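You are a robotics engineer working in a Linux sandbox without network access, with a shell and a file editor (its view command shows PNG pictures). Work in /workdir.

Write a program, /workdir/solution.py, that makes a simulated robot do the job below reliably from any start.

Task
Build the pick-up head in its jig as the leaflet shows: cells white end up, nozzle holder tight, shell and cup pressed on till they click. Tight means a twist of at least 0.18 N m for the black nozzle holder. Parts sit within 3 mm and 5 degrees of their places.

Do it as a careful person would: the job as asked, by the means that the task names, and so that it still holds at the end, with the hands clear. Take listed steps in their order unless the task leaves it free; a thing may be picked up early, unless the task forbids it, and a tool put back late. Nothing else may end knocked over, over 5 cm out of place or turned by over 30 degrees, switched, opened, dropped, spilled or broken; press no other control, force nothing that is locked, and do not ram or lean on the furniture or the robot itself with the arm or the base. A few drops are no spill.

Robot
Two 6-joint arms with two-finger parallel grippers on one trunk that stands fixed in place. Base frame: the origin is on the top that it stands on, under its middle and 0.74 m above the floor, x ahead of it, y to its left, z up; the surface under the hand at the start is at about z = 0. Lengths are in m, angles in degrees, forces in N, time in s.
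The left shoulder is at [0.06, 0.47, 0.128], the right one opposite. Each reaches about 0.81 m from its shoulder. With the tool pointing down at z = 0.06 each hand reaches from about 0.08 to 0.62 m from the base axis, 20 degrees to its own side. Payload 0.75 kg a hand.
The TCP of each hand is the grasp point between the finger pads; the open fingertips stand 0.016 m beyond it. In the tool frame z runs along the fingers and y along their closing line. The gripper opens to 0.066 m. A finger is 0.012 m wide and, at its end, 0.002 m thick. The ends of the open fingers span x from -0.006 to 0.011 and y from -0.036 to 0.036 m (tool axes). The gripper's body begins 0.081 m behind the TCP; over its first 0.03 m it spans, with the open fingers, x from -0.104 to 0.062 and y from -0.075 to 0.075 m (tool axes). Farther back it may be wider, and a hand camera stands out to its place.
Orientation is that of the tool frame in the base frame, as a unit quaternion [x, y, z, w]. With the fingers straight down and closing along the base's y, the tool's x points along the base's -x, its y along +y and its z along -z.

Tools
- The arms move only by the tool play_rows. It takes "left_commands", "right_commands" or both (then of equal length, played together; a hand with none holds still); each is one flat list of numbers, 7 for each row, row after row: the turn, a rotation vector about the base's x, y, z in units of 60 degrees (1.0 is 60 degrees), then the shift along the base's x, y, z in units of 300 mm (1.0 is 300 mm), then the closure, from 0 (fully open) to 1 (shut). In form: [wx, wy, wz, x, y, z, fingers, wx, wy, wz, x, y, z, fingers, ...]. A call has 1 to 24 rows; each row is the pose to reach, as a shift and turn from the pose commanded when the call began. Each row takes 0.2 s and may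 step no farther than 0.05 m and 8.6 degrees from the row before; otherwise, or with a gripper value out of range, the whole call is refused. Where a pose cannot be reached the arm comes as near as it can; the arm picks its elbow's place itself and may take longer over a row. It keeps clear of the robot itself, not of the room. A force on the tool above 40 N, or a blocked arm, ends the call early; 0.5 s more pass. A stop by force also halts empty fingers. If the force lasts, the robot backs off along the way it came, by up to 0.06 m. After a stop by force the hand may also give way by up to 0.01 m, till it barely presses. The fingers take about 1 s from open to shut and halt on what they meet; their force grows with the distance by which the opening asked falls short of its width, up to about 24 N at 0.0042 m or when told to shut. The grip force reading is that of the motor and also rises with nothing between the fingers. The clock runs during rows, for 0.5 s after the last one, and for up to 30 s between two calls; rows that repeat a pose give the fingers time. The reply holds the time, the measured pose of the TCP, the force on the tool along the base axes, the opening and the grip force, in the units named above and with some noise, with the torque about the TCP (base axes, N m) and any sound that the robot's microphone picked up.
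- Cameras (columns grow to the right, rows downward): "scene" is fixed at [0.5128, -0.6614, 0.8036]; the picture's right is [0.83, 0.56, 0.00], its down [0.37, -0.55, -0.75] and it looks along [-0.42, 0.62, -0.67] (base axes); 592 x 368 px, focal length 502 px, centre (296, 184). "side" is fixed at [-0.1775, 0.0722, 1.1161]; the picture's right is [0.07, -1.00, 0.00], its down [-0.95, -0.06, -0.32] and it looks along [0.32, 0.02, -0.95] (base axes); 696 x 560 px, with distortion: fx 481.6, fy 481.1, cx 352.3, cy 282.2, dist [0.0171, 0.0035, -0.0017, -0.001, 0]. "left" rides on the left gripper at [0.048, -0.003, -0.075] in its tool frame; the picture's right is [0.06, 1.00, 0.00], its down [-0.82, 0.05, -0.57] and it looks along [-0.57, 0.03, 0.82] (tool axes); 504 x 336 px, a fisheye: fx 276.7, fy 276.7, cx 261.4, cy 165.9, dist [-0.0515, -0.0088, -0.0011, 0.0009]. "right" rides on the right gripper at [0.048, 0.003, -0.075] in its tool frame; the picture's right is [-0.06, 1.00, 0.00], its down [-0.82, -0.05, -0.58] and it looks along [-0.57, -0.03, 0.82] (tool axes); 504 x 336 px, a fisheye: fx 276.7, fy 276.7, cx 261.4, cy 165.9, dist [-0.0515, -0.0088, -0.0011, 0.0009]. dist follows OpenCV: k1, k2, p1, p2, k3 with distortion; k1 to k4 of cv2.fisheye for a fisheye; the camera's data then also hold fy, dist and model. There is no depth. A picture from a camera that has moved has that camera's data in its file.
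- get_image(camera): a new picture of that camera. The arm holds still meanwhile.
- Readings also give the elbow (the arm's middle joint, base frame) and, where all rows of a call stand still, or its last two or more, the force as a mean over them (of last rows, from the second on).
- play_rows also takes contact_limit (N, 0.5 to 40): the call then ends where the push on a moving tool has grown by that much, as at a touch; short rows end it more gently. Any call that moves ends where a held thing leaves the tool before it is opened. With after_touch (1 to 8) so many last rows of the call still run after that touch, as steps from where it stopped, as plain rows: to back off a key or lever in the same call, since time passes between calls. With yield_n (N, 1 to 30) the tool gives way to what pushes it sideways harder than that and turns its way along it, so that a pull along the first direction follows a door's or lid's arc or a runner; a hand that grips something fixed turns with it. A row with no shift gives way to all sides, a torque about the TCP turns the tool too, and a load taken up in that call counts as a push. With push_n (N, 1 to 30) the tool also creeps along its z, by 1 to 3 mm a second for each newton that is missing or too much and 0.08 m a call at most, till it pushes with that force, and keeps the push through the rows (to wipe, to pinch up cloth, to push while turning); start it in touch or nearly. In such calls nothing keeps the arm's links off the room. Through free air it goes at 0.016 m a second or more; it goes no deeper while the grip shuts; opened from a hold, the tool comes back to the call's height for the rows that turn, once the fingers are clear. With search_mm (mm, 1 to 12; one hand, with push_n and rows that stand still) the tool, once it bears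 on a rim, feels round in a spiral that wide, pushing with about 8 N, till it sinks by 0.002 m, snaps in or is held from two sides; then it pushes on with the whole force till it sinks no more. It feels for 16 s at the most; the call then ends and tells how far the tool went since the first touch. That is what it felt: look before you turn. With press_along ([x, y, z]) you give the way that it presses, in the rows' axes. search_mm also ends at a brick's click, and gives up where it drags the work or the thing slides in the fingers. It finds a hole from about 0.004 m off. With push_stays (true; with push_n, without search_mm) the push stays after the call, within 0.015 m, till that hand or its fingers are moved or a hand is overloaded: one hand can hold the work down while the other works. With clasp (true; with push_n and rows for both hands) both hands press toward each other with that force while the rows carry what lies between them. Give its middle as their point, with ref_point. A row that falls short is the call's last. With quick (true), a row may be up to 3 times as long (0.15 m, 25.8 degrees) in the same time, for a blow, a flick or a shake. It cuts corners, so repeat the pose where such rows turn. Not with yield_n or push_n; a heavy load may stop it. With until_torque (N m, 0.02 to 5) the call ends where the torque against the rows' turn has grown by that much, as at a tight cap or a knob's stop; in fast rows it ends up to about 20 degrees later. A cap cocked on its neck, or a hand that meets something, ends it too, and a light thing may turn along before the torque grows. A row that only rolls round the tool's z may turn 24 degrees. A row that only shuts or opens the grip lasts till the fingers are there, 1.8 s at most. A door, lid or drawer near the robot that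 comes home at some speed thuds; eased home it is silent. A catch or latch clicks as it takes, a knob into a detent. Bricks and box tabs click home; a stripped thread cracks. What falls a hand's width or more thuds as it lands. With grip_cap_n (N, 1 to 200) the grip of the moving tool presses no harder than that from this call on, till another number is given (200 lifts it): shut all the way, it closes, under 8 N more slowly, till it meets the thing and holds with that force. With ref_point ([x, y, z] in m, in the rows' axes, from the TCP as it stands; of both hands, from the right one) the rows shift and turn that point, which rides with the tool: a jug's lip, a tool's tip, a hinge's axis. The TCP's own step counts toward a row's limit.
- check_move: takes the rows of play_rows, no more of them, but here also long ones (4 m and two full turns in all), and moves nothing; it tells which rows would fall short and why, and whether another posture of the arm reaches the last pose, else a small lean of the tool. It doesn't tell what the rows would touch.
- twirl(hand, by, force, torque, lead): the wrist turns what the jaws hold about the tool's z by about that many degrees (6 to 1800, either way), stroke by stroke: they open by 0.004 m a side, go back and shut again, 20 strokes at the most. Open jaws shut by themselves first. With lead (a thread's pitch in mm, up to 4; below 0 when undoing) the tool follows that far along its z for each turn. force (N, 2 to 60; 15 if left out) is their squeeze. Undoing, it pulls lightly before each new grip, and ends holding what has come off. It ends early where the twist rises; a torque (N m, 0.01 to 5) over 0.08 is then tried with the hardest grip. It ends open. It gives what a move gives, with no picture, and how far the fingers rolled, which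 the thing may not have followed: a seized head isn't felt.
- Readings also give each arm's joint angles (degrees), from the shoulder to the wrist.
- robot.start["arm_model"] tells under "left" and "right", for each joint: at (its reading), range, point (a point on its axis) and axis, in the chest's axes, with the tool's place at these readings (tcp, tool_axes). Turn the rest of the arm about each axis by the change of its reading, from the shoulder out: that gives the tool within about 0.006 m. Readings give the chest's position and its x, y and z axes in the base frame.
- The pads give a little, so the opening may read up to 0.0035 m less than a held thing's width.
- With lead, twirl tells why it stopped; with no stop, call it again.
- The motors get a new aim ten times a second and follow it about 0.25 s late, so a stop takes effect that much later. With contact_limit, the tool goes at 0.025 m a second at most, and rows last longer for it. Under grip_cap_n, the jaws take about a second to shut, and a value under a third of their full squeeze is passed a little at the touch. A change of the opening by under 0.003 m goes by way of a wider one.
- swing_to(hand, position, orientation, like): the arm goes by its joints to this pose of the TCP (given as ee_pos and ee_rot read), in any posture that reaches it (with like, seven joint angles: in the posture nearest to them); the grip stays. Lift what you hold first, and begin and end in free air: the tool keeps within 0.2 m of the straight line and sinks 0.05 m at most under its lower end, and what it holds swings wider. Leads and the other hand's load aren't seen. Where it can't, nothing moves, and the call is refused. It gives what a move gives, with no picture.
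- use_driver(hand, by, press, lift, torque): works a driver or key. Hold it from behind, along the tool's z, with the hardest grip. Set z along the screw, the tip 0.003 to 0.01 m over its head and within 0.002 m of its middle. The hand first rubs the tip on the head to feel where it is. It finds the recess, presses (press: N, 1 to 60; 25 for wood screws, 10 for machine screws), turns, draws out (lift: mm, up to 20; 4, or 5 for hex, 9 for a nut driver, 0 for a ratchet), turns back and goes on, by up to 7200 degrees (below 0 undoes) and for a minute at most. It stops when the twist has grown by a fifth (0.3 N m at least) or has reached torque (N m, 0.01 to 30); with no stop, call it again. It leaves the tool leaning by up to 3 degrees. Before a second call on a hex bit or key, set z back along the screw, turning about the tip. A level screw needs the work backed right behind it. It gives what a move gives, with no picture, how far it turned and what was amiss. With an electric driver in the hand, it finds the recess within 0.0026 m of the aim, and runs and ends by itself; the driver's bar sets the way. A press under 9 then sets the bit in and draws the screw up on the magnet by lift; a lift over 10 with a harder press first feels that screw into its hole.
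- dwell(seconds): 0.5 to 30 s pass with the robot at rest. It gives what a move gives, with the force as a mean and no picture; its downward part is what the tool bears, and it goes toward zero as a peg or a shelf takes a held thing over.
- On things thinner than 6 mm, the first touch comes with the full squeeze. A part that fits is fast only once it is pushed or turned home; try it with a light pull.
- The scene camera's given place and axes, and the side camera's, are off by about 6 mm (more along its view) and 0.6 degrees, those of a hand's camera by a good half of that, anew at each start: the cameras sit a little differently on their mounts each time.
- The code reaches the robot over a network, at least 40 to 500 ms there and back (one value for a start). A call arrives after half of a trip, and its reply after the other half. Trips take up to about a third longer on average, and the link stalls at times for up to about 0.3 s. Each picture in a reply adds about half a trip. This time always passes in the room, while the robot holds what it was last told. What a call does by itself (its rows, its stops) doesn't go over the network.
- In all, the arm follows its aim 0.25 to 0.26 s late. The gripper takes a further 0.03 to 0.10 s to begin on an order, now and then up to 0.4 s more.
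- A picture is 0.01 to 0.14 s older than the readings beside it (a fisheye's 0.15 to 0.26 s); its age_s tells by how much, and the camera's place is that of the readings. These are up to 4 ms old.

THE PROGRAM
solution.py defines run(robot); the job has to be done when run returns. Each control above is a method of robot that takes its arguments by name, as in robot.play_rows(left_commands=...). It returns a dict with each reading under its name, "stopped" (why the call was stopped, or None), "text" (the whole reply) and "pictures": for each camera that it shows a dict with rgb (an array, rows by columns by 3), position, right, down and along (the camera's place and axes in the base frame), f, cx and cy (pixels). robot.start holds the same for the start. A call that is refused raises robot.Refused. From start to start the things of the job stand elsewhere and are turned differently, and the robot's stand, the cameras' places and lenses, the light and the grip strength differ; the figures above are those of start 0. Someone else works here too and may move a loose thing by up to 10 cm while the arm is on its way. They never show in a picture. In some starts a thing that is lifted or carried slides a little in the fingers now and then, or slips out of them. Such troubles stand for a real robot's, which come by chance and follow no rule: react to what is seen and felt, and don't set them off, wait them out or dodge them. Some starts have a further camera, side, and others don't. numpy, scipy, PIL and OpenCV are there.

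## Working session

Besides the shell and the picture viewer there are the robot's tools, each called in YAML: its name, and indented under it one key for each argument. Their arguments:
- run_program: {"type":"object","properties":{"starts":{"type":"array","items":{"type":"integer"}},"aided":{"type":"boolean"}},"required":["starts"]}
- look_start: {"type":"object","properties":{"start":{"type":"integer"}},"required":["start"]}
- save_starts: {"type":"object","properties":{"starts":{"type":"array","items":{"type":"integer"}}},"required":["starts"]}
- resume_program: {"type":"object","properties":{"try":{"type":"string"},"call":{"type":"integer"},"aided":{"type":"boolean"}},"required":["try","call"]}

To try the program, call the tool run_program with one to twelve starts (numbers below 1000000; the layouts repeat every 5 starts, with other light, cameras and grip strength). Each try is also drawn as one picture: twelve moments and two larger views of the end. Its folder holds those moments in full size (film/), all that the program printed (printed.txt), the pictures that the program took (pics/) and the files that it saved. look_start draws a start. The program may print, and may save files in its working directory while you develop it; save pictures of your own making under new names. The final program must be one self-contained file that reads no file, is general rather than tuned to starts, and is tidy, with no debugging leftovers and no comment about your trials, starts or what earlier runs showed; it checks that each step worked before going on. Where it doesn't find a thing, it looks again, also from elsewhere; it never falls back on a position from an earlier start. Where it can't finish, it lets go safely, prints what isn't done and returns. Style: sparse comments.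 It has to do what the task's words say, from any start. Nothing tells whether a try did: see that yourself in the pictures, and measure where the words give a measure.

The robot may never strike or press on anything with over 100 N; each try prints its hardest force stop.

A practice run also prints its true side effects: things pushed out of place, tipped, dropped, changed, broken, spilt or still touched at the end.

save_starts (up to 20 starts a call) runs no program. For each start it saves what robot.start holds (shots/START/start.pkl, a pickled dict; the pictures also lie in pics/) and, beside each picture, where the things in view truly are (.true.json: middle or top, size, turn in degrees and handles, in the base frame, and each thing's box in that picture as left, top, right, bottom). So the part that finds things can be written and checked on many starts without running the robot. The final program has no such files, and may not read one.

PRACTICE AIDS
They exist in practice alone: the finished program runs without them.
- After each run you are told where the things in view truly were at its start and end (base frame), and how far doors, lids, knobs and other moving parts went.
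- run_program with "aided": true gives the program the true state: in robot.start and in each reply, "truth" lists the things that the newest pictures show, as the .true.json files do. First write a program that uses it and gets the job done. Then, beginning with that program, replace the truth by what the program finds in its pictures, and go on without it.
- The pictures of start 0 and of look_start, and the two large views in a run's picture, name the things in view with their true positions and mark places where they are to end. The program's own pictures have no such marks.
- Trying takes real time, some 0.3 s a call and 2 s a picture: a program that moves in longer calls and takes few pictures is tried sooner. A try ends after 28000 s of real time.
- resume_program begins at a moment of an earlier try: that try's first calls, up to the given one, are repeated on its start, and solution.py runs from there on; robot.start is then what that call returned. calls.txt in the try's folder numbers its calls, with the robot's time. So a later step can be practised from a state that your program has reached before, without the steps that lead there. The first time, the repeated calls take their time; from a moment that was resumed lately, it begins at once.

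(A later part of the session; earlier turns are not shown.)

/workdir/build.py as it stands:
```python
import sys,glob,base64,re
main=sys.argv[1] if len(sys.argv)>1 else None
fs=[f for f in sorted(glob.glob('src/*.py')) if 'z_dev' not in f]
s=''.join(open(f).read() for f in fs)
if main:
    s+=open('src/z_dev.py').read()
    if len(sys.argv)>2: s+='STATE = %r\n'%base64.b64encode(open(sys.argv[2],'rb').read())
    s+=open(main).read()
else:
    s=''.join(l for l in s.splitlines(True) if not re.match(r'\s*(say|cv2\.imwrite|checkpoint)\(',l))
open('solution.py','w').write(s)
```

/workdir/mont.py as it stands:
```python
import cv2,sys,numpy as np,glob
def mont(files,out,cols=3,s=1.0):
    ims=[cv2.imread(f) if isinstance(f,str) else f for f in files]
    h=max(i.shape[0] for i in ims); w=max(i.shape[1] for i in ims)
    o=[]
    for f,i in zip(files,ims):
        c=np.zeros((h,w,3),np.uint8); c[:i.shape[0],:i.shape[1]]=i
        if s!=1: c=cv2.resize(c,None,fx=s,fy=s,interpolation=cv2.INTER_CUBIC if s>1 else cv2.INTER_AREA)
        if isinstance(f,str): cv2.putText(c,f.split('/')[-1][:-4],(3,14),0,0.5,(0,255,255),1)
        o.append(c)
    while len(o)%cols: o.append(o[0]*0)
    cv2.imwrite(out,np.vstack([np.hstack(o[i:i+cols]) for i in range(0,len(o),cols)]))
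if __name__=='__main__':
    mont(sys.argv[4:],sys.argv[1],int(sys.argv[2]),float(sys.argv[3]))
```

```bash
cd /workdir; sed -n 420,760p solution.py
```

```text
            points.append(apply(T, point)), axes.append(T[:3, :3] @ axis)
            R = rot(axis * angle)
            T = T @ frame(point - R @ point, R)
        return T @ self.tool, np.array(points), np.array(axes)

    def forward(self, q):
        T, points, axes = self.chain(q)
        return T, np.vstack([np.cross(axes, T[:3, 3] - points).T, axes.T])

    def inverse(self, pose, q):
        for _ in range(30):
            T, J = self.forward(q)
            miss = gap(pose, T)
            if abs(miss).max() < 1e-6:
                break
            step = np.linalg.solve(J.T @ J + 1e-6 * np.eye(6), J.T @ miss)
            q = q + step * min(1, 0.5 / abs(step).max())
        return q, abs(miss).max() < 1e-4

    def true_pose(self, q):
        return nudged(self.forward(q + self.offsets)[0], self.slack + np.r_[self.shift, 0, 0, 0])

    @property
    def pose(self):
        return self.true_pose(self.q)

    @property
    def clicked(self):
        return self.heard[-1:] in (["snap"], ["click"])

    @property
    def popped(self):
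        """Whether a catch has come open and has not been heard to take again."""
        return self.heard[-1:] == ["pop"]

    def listen(self):
        self.heard[:] = ["pop"] * self.popped

    def joints_for(self, pose, near=None):
        """The joint readings at which the hand truly has this pose; None if it is out of reach."""
        if near is None:
            away = pose[:3, 3] - self.shoulder
            swing = -np.arctan2(away[1], away[0])
            near = np.array([swing, 0.2, 1.8, 0, 1.2, wrap(swing + np.arctan2(-pose[0, 1], pose[1, 1]))])
        q, found = self.inverse(nudged(pose, -self.slack - np.r_[self.shift, 0, 0, 0]), near + self.offsets)
        q = q - self.offsets
        inside = (q > self.limits[:, 0] + 3 * DEG).all() and (q < self.limits[:, 1] - 3 * DEG).all()
        return q if found and inside and q[2] > 22 * DEG else None

    def line(self, start, end, step):
        """Joint readings along a straight line between two sets of them."""
        a, b = self.forward(start)[0], self.forward(end)[0]
        count = int(max(np.linalg.norm(b[:3, 3] - a[:3, 3]) / step, abs(end - start)[[0, 3, 4, 5]].max() / (6 * DEG),
                        abs((end - start) @ [1, 0, 0, 0, 0, -1]) / (7 * DEG))) + 1
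        path = []
        for t in np.arange(1, count + 1) / count:
            q = start + t * (end - start)
            path.append(self.inverse(frame(a[:3, 3] + t * (b - a)[:3, 3], self.forward(q)[0][:3, :3]), q)[0])
        return path

    def call(self, tool, **arguments):
        try:
            reply = getattr(self.robot, tool)(**arguments)
        except self.robot.Refused as refusal:
            raise Trouble(f"the robot refused ({refusal})")
        self.heard += re.findall("snap|click|pop", " ".join(s for s in reply["text"].splitlines() if s.startswith("heard")))
        return reply

    def play(self, aims, **options):
        """Sends poses, as the readings would give them, for the motors to aim at."""
        rows = [np.r_[d[3:] / (60 * DEG), d[:3] / 0.3, self.closure] for d in (gap(T, self.aim) for T in aims)]
        self.read(self.call("play_rows", **{self.name + "_commands": np.ravel(rows).tolist()}, **options))
        self.aim = aims[-1]
        if self.reply["stopped"]:
            self.aim = self.resting_aim()
        elif "short by" in self.reply["text"]:
            self.fall_short()
        return not self.reply["stopped"]

    def resting_aim(self):
        return self.forward(self.q + self.lead(self.q))[0]

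    def fall_short(self):
        self.aim, self.caution = self.resting_aim(), self.caution + 0.003
        raise Trouble(f"the {self.name} arm fell short")

    def move(self, aims):
        if not self.play(aims + aims[-1:]):
            raise Trouble(f"the {self.name} arm was stopped ({self.reply['stopped']})")
        # Small shortfalls are not reported, but they add up and show in the wrist.
        if abs(self.inverse(self.aim, self.q)[0] - self.q)[4] > 3 * DEG:
            self.fall_short()

    def dwell(self):
        self.read(self.call("dwell", seconds=1))

    def lead(self, q, way=0):
        """How far the aims must lie from these joint readings to make up for weight, and for friction in a move."""
        reach = np.linalg.norm((self.forward(q)[0][:3, 3] - self.shoulder)[:2])
        sag = np.array([0, 0.1 + 1.7 * reach, 0.52, 0, 0, 0])
        friction = np.array([0.13, 1.7 * reach, 0.4 + 0.4 * reach, 0.07, 0.22, 0.1])
        return (way * friction - sag) * DEG - self.bias

    def follow(self, path, trust=0.0):
        """Goes through these joint readings. In free air, the share `trust` of the miss at the end is learnt."""
        aim, last, way, aims = self.inverse(self.aim, self.q)[0], self.q, np.zeros(6), [self.aim]
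        for q in path:
            moving = abs(q - last) > 0.1 * DEG
            way, last = np.where(moving, np.sign(q - last), way), np.where(moving, q, last)
            aim = np.where(way != 0, q + self.lead(q, way), aim)
            before = aims[-1]
            d = gap(self.forward(aim)[0], before)
            parts = int(max(np.linalg.norm(d[:3]) / 0.048, np.linalg.norm(d[3:]) / (8.4 * DEG))) + 1
            aims += [nudged(before, d * k / parts) for k in range(1, parts + 1)]
        for k in range(1, len(aims), 20):
            self.move(aims[k:k + 20])
        self.bias = self.bias + trust * (self.q - path[-1]).clip(-DEG, DEG)

    def reach(self, pose, near):
        q = self.joints_for(pose, near)
        if q is None:
            raise Trouble(f"the {self.name} arm cannot reach {pose[:3, 3].round(3)}")
        return q

    def glide(self, pose, step=0.03):
        self.follow(self.line(self.q, self.reach(pose, self.q), step))

    def shove(self, d):
        """Nudges the aim. Small steps one way are followed far better than a move there and back."""
        count = int(np.clip(np.linalg.norm(d[:3]) / 0.005 + 1, 2, 20))
        self.move([nudged(self.aim, d * k / count) for k in range(1, count + 1)])

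    def sink(self, pose, tolerance=MM):
        """Comes down on a pose through free air, in steps that each take up a part of the miss."""
        for _ in range(14):
            miss = gap(pose, self.pose)
            if self.force[2] > 8:
                break
            if miss[2] > -0.8 * tolerance and np.hypot(*miss[:2]) < tolerance:
                return True
            step = 0.6 * miss
            step[2] = min(0.65 * miss[2] + 0.8 * max(np.hypot(*miss[:2]) - tolerance, 0), -0.3 * MM)
            self.shove(step)
        return False

    def lean_on(self, point, force):
        """Makes the soft joints press straight down on a point with about this much more force."""
        T, J = self.forward(self.q + self.offsets)
        q = self.inverse(self.aim, self.q)[0] - force * (lever(point - T[:3, 3]) @ J)[2] / STIFFNESS
        self.play([self.forward(q)[0]] * 2)

    def feel(self, width, force):
        """Lets the robot feel round for the hole under what the hand holds, and push it in."""
        self.play([self.aim] * 2, push_n=force, search_mm=width / MM, press_along=[0, 0, -1])
        self.aim = self.resting_aim()

    def relax(self):
        """Sets the aim so that the arm hardly presses, and does not creep upward."""
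        self.play([raised(self.resting_aim(), -MM)] * 2)

    def roll(self, angle, step=8 * DEG, **options):
        """Turns the hand about its own axis. False if that is stopped."""
        pieces = int(abs(angle) / (20 * step)) + 1
        count = int(abs(angle) / pieces / step) + 1
        turns = [spin(angle / pieces * k / count) for k in range(1, count + 1)]
        return all(self.play([self.aim @ turn for turn in turns], **options) for _ in range(pieces))

    def twist(self, count=3):
        """The mean torque against a roll that does up a screw."""
        readings = []
        for _ in range(count):
            self.play([self.aim])
            readings.append(-np.dot(self.reply[self.name + "_wrist_torque"], self.forward(self.q)[0][:3, 2]))
        return np.mean(readings)

    def grip(self, opening, force=200):
        self.closure = float(np.clip(1 - opening / FULL_OPENING, 0, 1))
        self.play([self.aim] * 3, grip_cap_n=force)

    def picture(self):
        view = View(self.call("get_image", camera=self.name)["pictures"][self.name])
        view.arm, view.q, view.opening = self, self.q, self.opening
        return view

    def fingers(self, opening):
        return [(FINGER + [0, opening / 2, 0]) * [1, s, 1] for s in (-1, 1)]

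    def mask_fingers(self, view):
        mask = np.zeros_like(view.clear)
        for corners in self.fingers(view.opening):
            X = np.linspace(corners, np.roll(corners, -1, 0), 6).transpose(1, 0, 2).reshape(-1, 3)
            cv2.fillPoly(mask, [view.pixels(apply(inv(self.mount), X)).round().astype(np.int32)], 1)
        mask[300:] = mask[170:, :100] = mask[170:, 420:] = 1
        view.clear[cv2.dilate(mask, np.ones((7, 7))) > 0] = 0

    def find_cast(self, views):
        """Finds the camera's colour cast from the strip of table between the arms."""
        spots = np.stack(np.meshgrid(np.arange(-0.02, 0.16, 0.005), np.arange(0.05, 0.33, 0.005) * self.side, [0.0]), -1)
        tones = []
        for view in views:
            self.mask_fingers(view)
            uv = view.project(spots)
            tones.append(view.sample(view.tones, uv)[view.sees(uv)])
        self.cast = np.median(np.vstack(tones), 0) - PLAIN_TABLE

    def calibrate(self, views):
        """Finds how the camera sits on the hand from where the fingers' edges show."""
        spans = [(0, np.linspace(0.3, 0.95, 14)), (1, np.linspace(0.2, 0.8, 6)), (2, np.linspace(0.04, 0.7, 16))]
        X, t = (np.vstack(part) for part in zip(*[
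            (c[i] + (c[i + 1] - c[i]) * along[:, None], np.tile(unit(c[i + 1] - c[i]) * s, (len(along), 1)))
            for s, c in zip((-1, 1), self.fingers(views[0].opening)) for i, along in spans]))
        shades, lens = [view.smooth.mean(-1) for view in views], views[0]
        lens.pose = self.mount
        # The fingers are what stays dark in every view.
        lightest, shifts = np.log(np.max(shades, 0) + 10), np.mgrid[-16:17, -16:17, -16:17].reshape(3, -1).T * MM
        uv, n = lens.project(X - shifts[:, None]), lens.normals(X, t)[1]
        rise = (lens.sample(lightest, uv + 3 * n) - lens.sample(lightest, uv - 3 * n)).clip(-0.5, 0.7)
        d = np.r_[shifts[rise.mean(1).argmax()], 0, 0, 0]
        prior = np.diag(np.r_[4 * MM, 4 * MM, 6 * MM, np.full(3, 0.4 * DEG)] ** -2.0) * 4
        for width in (6, 4, 3, 2, 2):
            lens.pose = nudged(self.mount, d)
            uv, n = lens.normals(X, t)
            s, J = np.arange(-width - 1, width + 1.01, 0.25), -lens.slopes(X, n, lens.pose[:3, 3])
            A, b = prior, -prior @ d
            for shade in shades:
                line = lens.sample(shade, uv[:, None] + s[:, None] * n[:, None])
                rise = (line[:, 4:] - line[:, :-4]) * (line[:, :-4] < 110)
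                weight = (rise - 0.7 * rise.max(1, keepdims=True)).clip(0) * (abs(s[2:-2] - s[2:-2][rise.argmax(1), None]) < 1.3)
                miss = weight @ s[2:-2] / (weight.sum(1) + 1e-9)
                weight = (rise.max(1) > 8) / (1 + (miss / (width / 4)) ** 2) * 2 / width
                A, b = A + J.T @ (J * weight[:, None]), b + J.T @ (weight * miss)
            d = d + np.linalg.solve(A, b)
        self.mount = nudged(self.mount, d)


def spread(shift, lift, tilt, turn):
    """Standard deviations of a nudge, from mm and degrees."""
    return np.array([shift * MM, shift * MM, lift * MM, tilt * DEG, tilt * DEG, turn * DEG])


SLACK = spread(0.8, 0.8, 0.25, 0.25)
JITTER = spread(0.15, 0.15, 0.07, 0.07)
ARM_ERRORS = np.r_[np.full(6, 3 * DEG), np.full(3, 2.5 * MM), SLACK]
ROUND = ("rest", "cell", "pump", "filter", "seal ring", "nozzle holder", "cup")
ALL_ROUND = np.arange(0, 360, 5) * DEG
# Shares of a body's edges that match a picture.
SEEN, SURE = 0.45, 0.65
Fit = namedtuple("Fit", "share edges info pull")


class Body:
    """A thing of the job; place is its pose on the bench or, while it is held, in the hand."""

    def __init__(self, kind, place=None):
        self.kind, self.solids, self.place = kind, SHAPES[kind], place
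        self.holder = self.slot = None
        self.taken = self.seated = self.clicked = self.fallen = False
        self.relays, self.missed, self.score, self.bad_holds = 0, 0, 0, []
        self.height = max(s.z1 for s in self.solids)
        self.radius = max(np.hypot(*(s.half + abs(s.at))) + max(s.r, s.radius(s.z1)) for s in self.solids)
        self.pose = place

    @property
    def middle(self):
        return apply(self.pose, UP * self.height / 2)

    def stances(self):
        """The ways it can rest on the table: upright, on its side and on its head."""
        side = max(s.r + s.half[0] for s in self.solids)
        lying = frame(UP * side, rot([0, np.pi / 2, 0])) @ frame(-UP * self.height / 2)
        ways = [np.eye(4), lying, frame(UP * self.height, rot([0, np.pi, 0]))]
        return ways[:{"seal ring": 1, "cup": 3}.get(self.kind, 2)]

    def turns(self):
        return ALL_ROUND[::2 if self.kind in ROUND else 18]

    def distance(self, X):
        X = apply(inv(self.pose), X)
        return np.min([s.distance(X) for s in self.solids], 0)

    def leeway(self, along, across):
        """The doubt that comes of sliding, by so many mm, along the bench or the pads and across them."""
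        if self.holder is None:
            return np.diag((spread(1, 1, 4, 2) * along if self.fallen else spread(along, across, across, along)) ** 2)
        root = lever(self.place[:3, 3]) * [along * MM, across * MM, along * MM, across * 2 * DEG, along * 1.5 * DEG, across * 2 * DEG]
        return root @ root.T


class Map:
    """A Kalman filter over the poses of the bodies and the errors of the arms."""

    def __init__(self, arms, bodies):
        self.arms, self.bodies = arms, bodies
        for i, arm in enumerate(arms):
            arm.slot, arm.last_look = np.arange(15) + 15 * i, arm.q
        for i, body in enumerate(bodies):
            body.slot = np.arange(6) + 15 * len(arms) + 6 * i
        self.P = np.diag(np.r_[np.tile(ARM_ERRORS, len(arms)), np.zeros(6 * len(bodies))] ** 2)
        self.random = np.random.default_rng(0)

    @property
    def known(self):
        return [b for b in self.bodies if b.place is not None]

    def refresh(self, view=None):
        for body in self.known:
            hand = body.holder
            body.pose = body.place if hand is None else hand.true_pose(view.q if view and view.arm is hand else hand.q) @ body.place
        if view:
            view.pose = view.arm.true_pose(view.q) @ view.arm.mount

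    def hand_rows(self, arm, q, point):
        """How a point that rides on the hand is nudged by the state."""
        T, J = arm.forward(q + arm.offsets)
        G = np.zeros((6, len(self.P)))
        G[:, arm.slot] = lever(point - T[:3, 3]) @ np.c_[J, np.eye(6)[:, :3], np.eye(6)]
        return G

    def body_rows(self, body, point):
        G = np.zeros((6, len(self.P)))
        G[:, body.slot] = lever(point - body.pose[:3, 3])
        return G

    def put(self, body, place, sigma, rows=None, holder=None):
        """Sets a body down anew; rows tell how its pose hangs on the rest of the state."""
        body.place, body.holder = place, holder
        rows = np.zeros((6, len(self.P))) if rows is None else rows
        cross = rows @ self.P
        own = cross @ rows.T + np.diag(sigma ** 2)
        self.P[body.slot], self.P[:, body.slot] = cross, cross.T
        self.P[np.ix_(body.slot, body.slot)] = own
        self.refresh()

    def put_on(self, body, parent, offset, sigma):
        pose = parent.pose @ offset
        self.put(body, pose, sigma, self.body_rows(parent, pose[:3, 3]))

    def loosen(self, body, along, across):
        self.P[np.ix_(body.slot, body.slot)] += body.leeway(along, across)

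    def forget(self, body):
```

```bash
cd /workdir; P=runs/060_start167/pics; python3 mont.py v/a.png 3 1 $P/134_left.png $P/137_left.png $P/139_left.png $P/142_left.png $P/162_left.png $P/232_left.png $P/326_left.png $P/434_left.png $P/445_left.png
```

```text
(no output)
```

View /workdir/v/a.png

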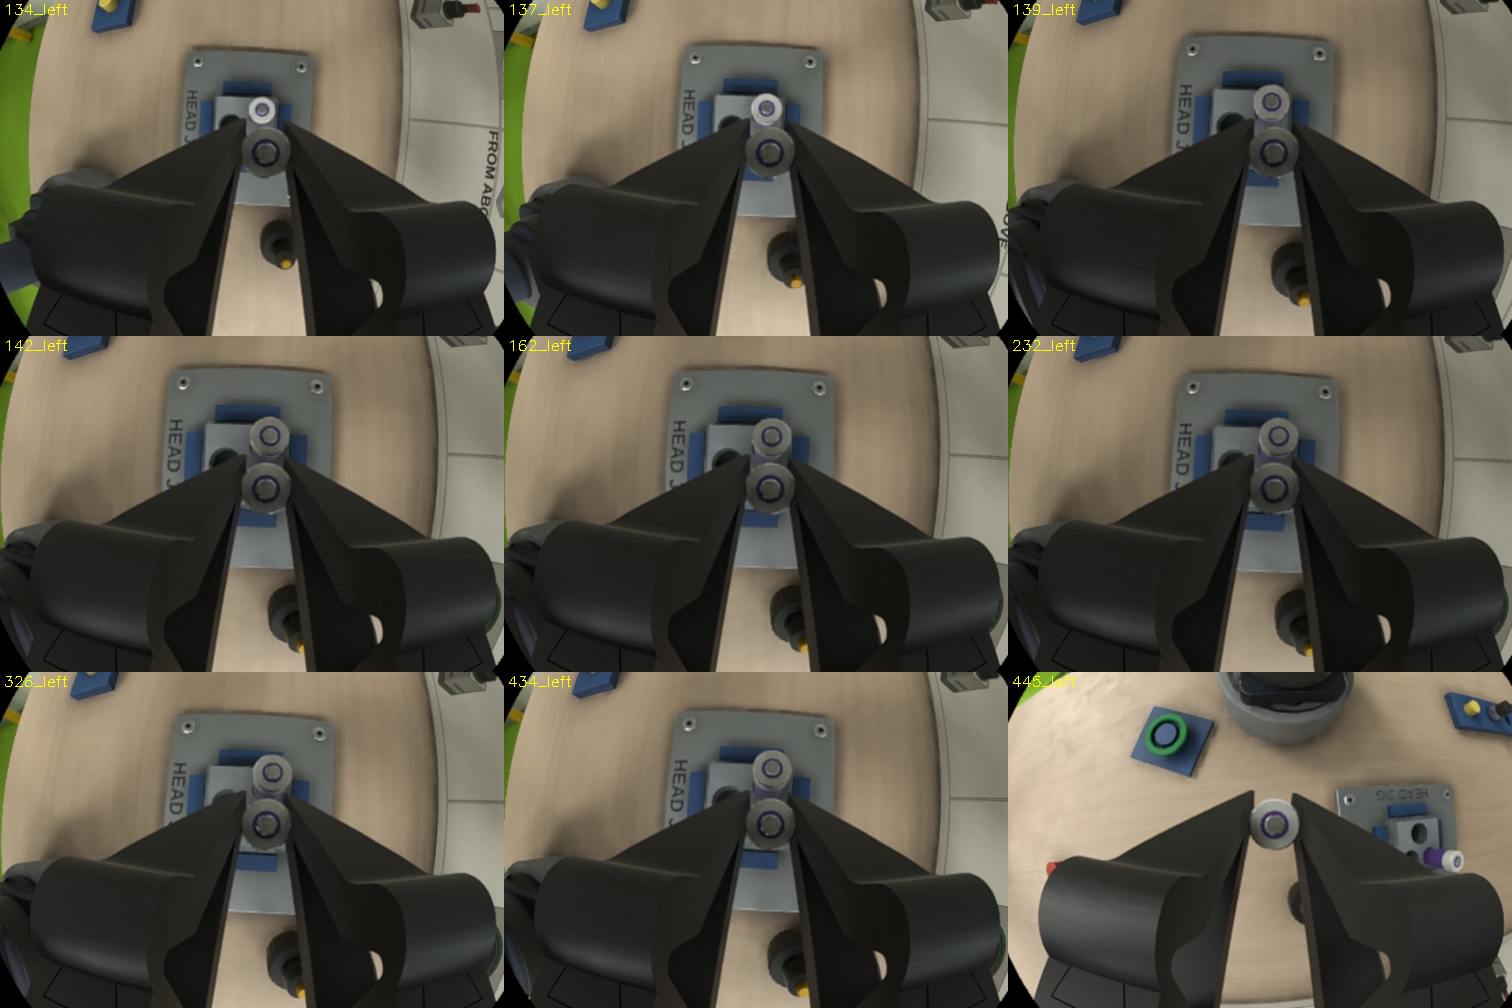

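```bash
cd /workdir; cat src/z_dev.py; cat x_all.py; ls x_*.py; sed -n 760,960p solution.py
```

```text
import pickle, time
np.set_printoptions(suppress=True, precision=2, linewidth=200)
U6 = np.array([MM] * 3 + [DEG] * 3)
LOG = []
def overlay(view, bodies, s=2):
    im = cv2.resize(view.rgb[:, :, ::-1], None, fx=s, fy=s, interpolation=cv2.INTER_CUBIC)
    for b in bodies:
        if np.linalg.norm(b.middle - view.pose[:3, 3]) > 0.45: continue
        E = Edges(view, b, bodies)
        if not len(E): continue
        q, n, wt = E.measure(b.pose, 2); uv = view.project(E.placed(b.pose)[0]); r = abs(((uv - q) * n).sum(1))
        for p, a, c in zip(uv, wt, r): cv2.circle(im, tuple(np.round((p + .5) * s - .5).astype(int)), 1, (0, 0, 255) if a == 0 else (0, 255, 0) if c < .7 else (0, 255, 255), -1)
    return im
class Tap:
    def __init__(s, r): s.r = r; s.start = r.start; s.Refused = r.Refused
    def __getattr__(s, name):
        def call(**k):
            out = getattr(s.r, name)(**k); LOG.append((name, k, out)); return out
        return call

OUT = []
def say(*a):
    OUT.append(' '.join(str(x) for x in a)); open('say.txt', 'w').write('\n'.join(OUT) + '\n')
_look = Job.look
def look(self, arm, *a, **k):
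    before = arm.pose
    v = _look(self, arm, *a, **k); n = sum(l[0] == 'get_image' for l in LOG)
    cv2.imwrite(f'o{n:03d}.jpg', overlay(v, self.map.known))
    say(f' look{n} c{len(LOG)}', gap(arm.pose, before) / U6, ' '.join(f'{b.kind[:4]}:{m:.2f}' for b, m in v.match.items() if m is not None), '' if not arm.load else f'held {arm.load.place[:3, 3] / MM} {arm.load.place[:2, 2] / DEG}')
    return v
Job.look = look
def tail(r):
    return str(r['stopped']) + ' | ' + ' / '.join(l for l in r['text'].split('\n') if not l.startswith(('left_', 'right_', 'chest', 't:', 'left joints', 'right joints')))
import io, base64
STATE = None
class _P(pickle.Pickler):
    def persistent_id(s, o):
        if isinstance(o, Tap): return 'robot'
        if isinstance(o, View): return 'none'
        if isinstance(o, type) and o.__name__ in ('Job', 'Arm', 'Map', 'Body', 'Room', 'Seat'): return o.__name__
        if isinstance(o, list):
            for k, v in SHAPES.items():
                if o is v: return 'S' + k
def checkpoint(job, name):
    for a in job.arms: a.reply = {k: v for k, v in a.reply.items() if k != 'pictures'}
    _P(open(f'state_{name}.pkl', 'wb')).dump(job); say('== checkpoint', name, 'call', len(LOG), 't', LOG[-1][2].get('t') if LOG else 0)
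def restore(tap):
    class U(pickle.Unpickler):
        def persistent_load(s, i): return tap if i == 'robot' else None if i == 'none' else globals()[i] if i in ('Job', 'Arm', 'Map', 'Body', 'Room', 'Seat') else SHAPES[i[1:]]
    job = U(io.BytesIO(base64.b64decode(STATE))).load()
    for b in job.map.bodies:
        for k, v in vars(Body(b.kind)).items(): vars(b).setdefault(k, v)
    for a in job.arms: vars(a).setdefault('caution', 0.0); vars(a).setdefault('elbow_room', 0.112); vars(a).setdefault('cast', np.array([0.2, -0.01, 0]))
    if not hasattr(job.room, 'side'): job.room.side, job.room.foot = 1, job.room.foot - 0.06
    return job
def truth(name):
    return [(t['centre'], t['tilt']) for t in LOG[-1][2].get('truth', []) if name in t['name']]
def resync(job, robot):
    for a in job.arms:
        a.read(robot.start); T = a.forward(a.q)[0]
        a.read(a.call('swing_to', hand=a.name, position=T[:3, 3].tolist(), orientation=Rotation.from_matrix(T[:3, :3]).as_quat().tolist())); a.aim = T
_run = run
def run(robot):
    tap = Tap(robot)
    try:
        if STATE:
            job = restore(tap)
            try: job.build(); print('done')
            except Trouble as e: print('TROUBLE', e); say('TROUBLE', e)
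            job.withdraw()
        else: _run(tap)
        for a in ('left', 'right'): tap.get_image(camera=a)
    finally: pickle.dump((robot.start, LOG), open('log.pkl', 'wb'))
x_all.py
x_cell.py
x_cup.py
x_drop.py
x_hold.py
x_id.py
x_lib.py
x_probe.py
x_probe2.py
x_ring.py
x_ring2.py
x_ring3.py
x_sag.py
x_screw.py
x_shell.py
x_survey.py
x_tq.py
x_tq2.py
x_tq3.py
    def forget(self, body):
        body.place = body.holder = None

    def nudge(self, d, view):
        for arm in self.arms:
            e = d[arm.slot]
            arm.offsets, arm.shift, arm.slack = arm.offsets + e[:6], arm.shift + e[6:9], arm.slack + e[9:]
        for body in self.known:
            body.place = nudged(body.place, d[body.slot])
        self.refresh(view)

    def enter(self, view):
        """Lets the arm's slack wander as far as it has moved, and places the view."""
        arm = view.arm
        kept = np.exp(-np.linalg.norm((view.q - arm.last_look) * [1, 1, 1, 1, 1, 0.5]) / (70 * DEG))
        slot, arm.last_look, arm.slack = arm.slot[9:], view.q, arm.slack * kept
        self.P[slot] *= kept
        self.P[:, slot] *= kept
        self.P[slot, slot] += (1 - kept ** 2) * SLACK ** 2 + JITTER ** 2
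        arm.mask_fingers(view)
        view.balance(arm.cast)
        self.refresh(view)

    def seen_rows(self, view, body):
        """How the state nudges a body as this camera sees it."""
        origin = body.pose[:3, 3]
        G = self.body_rows(body, origin)
        if body.holder is view.arm:
            return np.kron(np.eye(2), view.arm.true_pose(view.q)[:3, :3]) @ G
        return G - self.hand_rows(view.arm, view.q, origin)

    def best_guess(self, view, body, doubt, others=()):
        """The nudge, among those that the doubt allows, that lays the body's edges best on the picture."""
        edges = Edges(view, body, self.known + list(others), 4.0)
        if len(edges) < 6:
            return np.zeros(6), None
        values, vectors = np.linalg.eigh(doubt)
        root = vectors * np.sqrt(values.clip(0))
        X, t = edges.placed(body.pose)
        blur = np.sqrt(((view.slopes(X, view.normals(X, t)[1], body.pose[:3, 3]) @ root) ** 2).sum(1).mean())
        best, reach, count = np.zeros(6), 1.6, int(np.clip(25 * blur ** 2, 40, 2000))
        while True:
            trials = best + reach * np.vstack([np.zeros(6), self.random.normal(size=(count, 6))])
            scores = edges.agreement(body.pose, trials @ root.T, float(np.clip(blur * reach / 4, 1.6, 3)))
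            k = (scores - 0.004 * (trials ** 2).sum(1)).argmax()
            best, reach, count = trials[k], reach / 3, 150
            if blur * reach < 0.6:
                return root @ best, scores[k]

    def fit(self, view, body, doubt):
        """Fits a body to a view, within the doubt about its pose. Gives None if too little of it shows."""
        d, score = self.best_guess(view, body, doubt)
        if score is None:
            return None
        if score < 0.25:
            return Fit(0.0, 0, None, None)
        expected = body.pose
        for width in (3.0, 2.0, 2.0):
            body.pose = nudged(expected, d)
            edges = Edges(view, body, self.known)
            body.pose = expected
            if len(edges) < 10:
                return None
            target, n, merit = edges.measure(nudged(expected, d), width)
            # Blur and shade move all the edges of a solid in or out by a part of a pixel.
            swell = (edges.source[:, None] == np.arange(len(body.solids))) * edges.outward[:, None]
            grown = np.zeros(len(body.solids))
            for _ in range(3):
                pose = nudged(expected, d)
                X = edges.placed(pose)[0]
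                miss = ((target - view.project(X)) * n).sum(1)
                J = view.slopes(X, n, pose[:3, 3])
                weight = merit / (1 + ((miss - swell @ grown) / (0.3 * width)) ** 2) * min(3.0, 120 / len(edges))
                K = np.c_[J, swell]
                A, b = K.T @ (K * weight[:, None]), K.T @ (weight * (miss + J @ d))
                own = np.linalg.inv(A[6:, 6:] + np.eye(len(grown)) / 0.4 ** 2)
                info, pull = A[:6, :6] - A[:6, 6:] @ own @ A[6:, :6], b[:6] - A[:6, 6:] @ own @ b[6:]
                gain = np.linalg.inv(np.eye(6) + info @ doubt)
                d = doubt @ gain @ pull
                grown = own @ (b[6:] - A[6:, :6] @ d)
        share = ((merit > 0) & (abs(miss - swell @ grown) < 1)).mean()
        return Fit(share if d @ gain @ pull < 45 else min(share, 0.4), len(edges), gain @ info, gain @ pull)

    def track(self, view, body):
        """Corrects the map by one body in a view. Gives the share of its edges that match."""
        G = self.seen_rows(view, body)
        fit = self.fit(view, body, G @ self.P @ G.T)
        if fit is None:
            return None
        for slide, doubtful, sure in [] if body.seated else [(3, 0.8, 0.6), (10, SEEN, 0.7)][:1 + (body.holder is not None)]:
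            if fit.share < doubtful:
                wider = self.P.copy()
                wider[np.ix_(body.slot, body.slot)] += body.leeway(slide, 0.3)
                moved = self.fit(view, body, G @ wider @ G.T)
                if moved and moved.edges > 20 and moved.share > max(fit.share + 0.15, sure):
                    fit, self.P = moved, wider
        if fit.share >= SEEN:
            cross = self.P @ G.T
            self.P = self.P - cross @ fit.info @ cross.T
            self.P = (self.P + self.P.T) / 2
            self.nudge(cross @ fit.pull, view)
        return fit.share

    def observe(self, view):
        """Updates the map from all that a view shows; view.match tells how well each body was seen."""
        self.enter(view)
        view.match = {}
        eye = view.pose[:3, 3]
        near = [b for b in self.known if np.linalg.norm(b.middle - eye) < 0.42 and b.holder in (None, view.arm) and b.kind != "rest"]
        for body in sorted(near, key=lambda b: (b.holder is None, -b.radius / np.linalg.norm(b.middle - eye))):
            if body.holder is None:
                self.loosen(body, 0.05, 0.005)
            view.match[body] = self.track(view, body)
            if view.match[body] is not None:
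                body.missed = (body.missed + 1) * (view.match[body] < SEEN)
        return view

    def choose(self, view, body, parent, guesses):
        """Tries places of a body on a parent, each with its doubt, and keeps the one that the view shows."""
        merits = []
        for place, sigma in guesses:
            self.put_on(body, parent, place, sigma)
            self.refresh(view)
            G = self.seen_rows(view, body)
            fit = self.fit(view, body, G @ self.P @ G.T)
            merits.append(fit.share * fit.edges / (fit.edges + 10) if fit else 0)
        self.put_on(body, parent, *guesses[np.argmax(merits)])
        self.refresh(view)
        if (self.track(view, body) or 0) < 0.5:
            self.forget(body)
        return body.place is not None

    def discover(self, view, group, stances, allowed):
        """Seeks a group of bodies, given with their offsets, all over a view. Gives a score and a pose."""
        self.refresh(view)
        found = []
        for stance in stances:
            stand_ins = [Body(b.kind, stance @ offset) for b, offset in group]
            kind = stand_ins[0].kind
            count = None if abs(stance[2, 2]) < 0.5 else 1 if kind in ROUND else 18 if kind == "shell" else None
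            for pose in candidates(view, stand_ins, ALL_ROUND[:count], allowed):
                scores = []
                for stand_in in stand_ins:
                    stand_in.pose = pose @ stand_in.place
                for stand_in in stand_ins:
                    if stand_in.kind != "rest":
                        scores.append(self.best_guess(view, stand_in, np.diag(spread(3, 3, 1, 3) ** 2), stand_ins)[1])
                if scores[0] is not None:
                    found.append((np.mean([0.3 if s is None else s for s in scores]), pose @ stance))
        return max(found, key=lambda f: f[0], default=(0, None))


def surface(bodies, margin=0.009):
    """Points on the bodies and on the table round them, as seen from above and sorted by material."""
    reach = max(np.linalg.norm(b.middle[:2]) + max(b.radius, b.height / 2) for b in bodies) + margin
    steps = np.arange(-reach, reach, 0.0015)
    grid = np.stack(np.meshgrid(steps, steps, [0.0]), -1).reshape(-1, 3)
    eye = 5 * UP
    rays = unit(grid - eye)
    depth, material = -eye[2] / rays[:, 2], np.zeros(len(grid), int)
    for body in bodies:
        for solid in body.solids:
            d = solid.cast(apply(inv(body.pose), eye), rays @ body.pose[:3, :3])[0]
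            material[d < depth], depth = solid.material, np.minimum(d, depth)
    X = eye + rays * depth[:, None]
    outside = cv2.distanceTransform((material == 0).reshape(len(steps), -1).astype(np.uint8), cv2.DIST_L2, 3).ravel() * 0.0015
    wanted = (material > 0) | (abs(outside - 0.8 * margin) < 0.2 * margin)
    groups = [np.flatnonzero(wanted & (material == m)) for m in sorted(set(material), key=lambda m: m == 0)]
    return [(X[g[np.linspace(0, len(g) - 1, 23).astype(int)]], material[g[0]]) for g in groups if len(g) > 4]


def candidates(view, bodies, yaws, allowed, count=4):
    """The places on the table where bodies that are posed about the origin look most like what the view shows."""
    groups = surface(bodies)
    pitch = 0.005 if len(bodies) > 1 else 0.003
    spots = np.stack(np.meshgrid(np.arange(-0.25, 0.37, pitch), np.arange(-0.43, 0.43, pitch), [0.0]), -1)[:, :, 0]
    points = np.vstack([np.c_[X, np.full(len(X), m)] for X, m in groups if m])
    key = points[np.linalg.norm(points[:, :2], axis=1).argmin()]
    uv, eye = view.project(spots + UP * key[2]), view.pose[:3, 3]
    alike = np.max([likeness(view.sample(view.tones, uv), m) for _, m in groups if m], 0)
    spots = spots[(alike > 0.15) & view.sees(uv) & allowed(spots) & (np.linalg.norm(spots - eye, axis=-1) < 1.5 * eye[2])]
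    poses = np.c_[np.repeat(spots, len(yaws), 0), np.tile(yaws, len(spots))]
    score = np.zeros(len(poses))
    for part, size in ((slice(0, 23, 6), 3000), (slice(None), 300)):
        score[:] = 0
        for X, material in groups if len(poses) else []:
            c, s = np.cos(poses[:, 3:]), np.sin(poses[:, 3:])
            x, y, z = X[part].T
            uv = view.project(poses[:, None, :3] + np.stack([c * x - s * y, s * x + c * y, z + 0 * c], -1))
            seen = view.sees(uv)
            score += np.log(((likeness(view.sample(view.tones, uv), material) * seen).sum(1) + 0.02 * len(x))
                            / (seen.sum(1) + 0.2 * len(x))) / len(groups)
        order = np.argsort(-score)[:size]
        poses, score = poses[order], score[order]
    picked = []
    for pose in poses[score > np.log(0.2)]:
        if len(picked) < count and all(np.linalg.norm(pose[:2] - p[:2]) > 0.012 or abs(wrap(pose[3] - p[3])) > 0.6 for p in picked):
            picked.append(pose)
    return [standing(x, y, yaw) for x, y, _, yaw in picked]
```

```bash
cd /workdir; python3 build.py x_all.py
```

```text
(no output)
```

run_program:
  starts: [162,167]
  aided: true

```text
start 162: the program ran to its end; ended at 1010 s after 708 calls; force stops 0; side effects: none; picture: runs/061_start162/film.png
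truly, at the start (base frame, m): purple cell middle [0.003, 0.338, 0.029], turned 93.0 degrees; purple cell middle [0.005, 0.293, 0.029], turned 93.0 degrees; small air pump middle [0.007, 0.248, 0.03], turned 93.0 degrees; yellow filter middle [0.009, 0.203, 0.016], turned 93.0 degrees; green seal ring middle [0.033, -0.097, 0.015], turned 63.0 degrees; white shell middle [0.104, 0.336, 0.035], turned -98.0 degrees; black nozzle holder middle [0.173, 0.001, 0.026], turned 103.0 degrees; red suction cup middle [0.131, -0.231, 0.009], turned 115.0 degrees; leaflet middle [0.439, -0.53, 0.133], turned -90.0 degrees; white sample box right lid wing middle [0.201, -0.499, 0.002], turned to 0.0 degrees (shut 90.0, open 0.0); white sample box right back ear middle [0.212, -0.6, 0.002], turned to 0.0 degrees (shut 90.0, open 0.0); white sample box right side middle [0.212, -0.702, 0.002], turned to -0.0 degrees (shut 90.0, open 0.0); white sample box lid middle [0.1, -0.502, 0.002], turned to -0.0 degrees (shut 90.0, open 0.0); white sample box lid flap middle [0.1, -0.41, 0.002], turned to 0.0 degrees (shut 90.0, open 0.0); white sample box back wall middle [0.1, -0.599, 0.002], turned to -0.0 degrees (shut 90.0, open 0.0); leaflet middle [0.369, 0.106, 0.133], turned -92.0 degrees
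truly, at the end (base frame, m): purple cell middle [0.15, 0.08, 0.039], turned 101.0 degrees; purple cell middle [0.15, 0.099, 0.039], turned 132.0 degrees; small air pump middle [0.13, 0.09, 0.04], turned -72.0 degrees; yellow filter middle [0.14, 0.09, 0.088], turned 112.0 degrees; green seal ring middle [0.14, 0.09, 0.079], turned -25.0 degrees; white shell middle [0.14, 0.09, 0.055], turned -90.0 degrees; black nozzle holder middle [0.14, 0.09, 0.107], turned 97.0 degrees; red suction cup middle [0.14, 0.09, 0.134], turned 86.0 degrees; leaflet middle [0.439, -0.53, 0.133], turned -90.0 degrees; white sample box right lid wing middle [0.201, -0.499, 0.002], turned to 0.0 degrees (shut 90.0, open 0.0); white sample box lid flap middle [0.1, -0.41, 0.002], turned to 0.0 degrees (shut 90.0, open 0.0); white sample box lid middle [0.1, -0.502, 0.002], turned to -0.0 degrees (shut 90.0, open 0.0); leaflet middle [0.369, 0.106, 0.133], turned -92.0 degrees; white sample box right back ear middle [0.212, -0.6, 0.002], turned to 0.0 degrees (shut 90.0, open 0.0); parts block middle [0.006, 0.27, 0.007], turned -87.0 degrees; white sample box back wall middle [0.1, -0.599, 0.002], turned to -0.0 degrees (shut 90.0, open 0.0)
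truly, parts that move: white sample box right lid wing turns from 90 (shut) to 0 (open) degrees: 0 at the start, 0 to 0 on the way, 0 at the end; white sample box right back ear turns from 90 (shut) to 0 (open) degrees: 0 at the start, 0 to 0 on the way, 0 at the end; white sample box right side turns from 90 (shut) to 0 (open) degrees: -0 at the start, -0 to -0 on the way, -0 at the end; white sample box lid turns from 90 (shut) to 0 (open) degrees: -0 at the start, -0 to -0 on the way, -0 at the end; white sample box lid flap turns from 90 (shut) to 0 (open) degrees: 0 at the start, 0 to 0 on the way, 0 at the end; white sample box back wall turns from 90 (shut) to 0 (open) degrees: -0 at the start, -0 to -0 on the way, -0 at the end
The pick-up head is built.

start 167: the program ran to its end; ended at 1265 s after 761 calls; force stops 0; side effects: none; picture: runs/061_start167/film.png
truly, at the start (base frame, m): purple cell middle [0.003, 0.338, 0.029], turned 93.0 degrees; purple cell middle [0.005, 0.293, 0.029], turned 93.0 degrees; small air pump middle [0.007, 0.248, 0.03], turned 93.0 degrees; yellow filter middle [0.009, 0.203, 0.016], turned 93.0 degrees; green seal ring middle [0.033, -0.097, 0.015], turned 63.0 degrees; white shell middle [0.104, 0.336, 0.035], turned -98.0 degrees; black nozzle holder middle [0.173, 0.001, 0.026], turned 103.0 degrees; red suction cup middle [0.131, -0.231, 0.009], turned 115.0 degrees; leaflet middle [0.439, -0.53, 0.133], turned -90.0 degrees; white sample box right lid wing middle [0.201, -0.499, 0.002], turned to 0.0 degrees (shut 90.0, open 0.0); white sample box right back ear middle [0.212, -0.6, 0.002], turned to 0.0 degrees (shut 90.0, open 0.0); white sample box right side middle [0.212,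 -0.702, 0.002], turned to -0.0 degrees (shut 90.0, open 0.0); white sample box lid middle [0.1, -0.502, 0.002], turned to -0.0 degrees (shut 90.0, open 0.0); white sample box lid flap middle [0.1, -0.41, 0.002], turned to 0.0 degrees (shut 90.0, open 0.0); white sample box back wall middle [0.1, -0.599, 0.002], turned to -0.0 degrees (shut 90.0, open 0.0); leaflet middle [0.369, 0.106, 0.133], turned -92.0 degrees
truly, at the end (base frame, m): purple cell middle [0.15, 0.08, 0.039], turned 100.0 degrees; purple cell middle [0.15, 0.099, 0.039], turned 122.0 degrees; small air pump middle [0.13, 0.089, 0.04], turned 178.0 degrees; yellow filter middle [0.14, 0.09, 0.088], turned 123.0 degrees; green seal ring middle [0.14, 0.09, 0.079], turned -30.0 degrees; white shell middle [0.14, 0.09, 0.055], turned -90.0 degrees; black nozzle holder middle [0.14, 0.09, 0.107], turned 93.0 degrees; red suction cup middle [0.14, 0.09, 0.134], turned 101.0 degrees; leaflet middle [0.439, -0.53, 0.133], turned -90.0 degrees; white sample box right lid wing middle [0.201, -0.499, 0.002], turned to 0.0 degrees (shut 90.0, open 0.0); white sample box lid flap middle [0.1, -0.41, 0.002], turned to 0.0 degrees (shut 90.0, open 0.0); leaflet middle [0.369, 0.106, 0.133], turned -92.0 degrees; white sample box lid middle [0.1, -0.502, 0.002], turned to -0.0 degrees (shut 90.0, open 0.0); white sample box right back ear middle [0.212, -0.6, 0.002], turned to 0.0 degrees (shut 90.0, open 0.0); parts block middle [0.006, 0.266, 0.007], turned -87.0 degrees; white sample box back wall middle [0.1, -0.599, 0.002], turned to -0.0 degrees (shut 90.0, open 0.0)
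truly, parts that move: white sample box right lid wing turns from 90 (shut) to 0 (open) degrees: 0 at the start, 0 to 0 on the way, 0 at the end; white sample box right back ear turns from 90 (shut) to 0 (open) degrees: 0 at the start, 0 to 0 on the way, 0 at the end; white sample box right side turns from 90 (shut) to 0 (open) degrees: -0 at the start, -0 to -0 on the way, -0 at the end; white sample box lid turns from 90 (shut) to 0 (open) degrees: -0 at the start, -0 to -0 on the way, -0 at the end; white sample box lid flap turns from 90 (shut) to 0 (open) degrees: 0 at the start, 0 to 0 on the way, 0 at the end; white sample box back wall turns from 90 (shut) to 0 (open) degrees: -0 at the start, -0 to -0 on the way, -0 at the end
The pick-up head is built.
```

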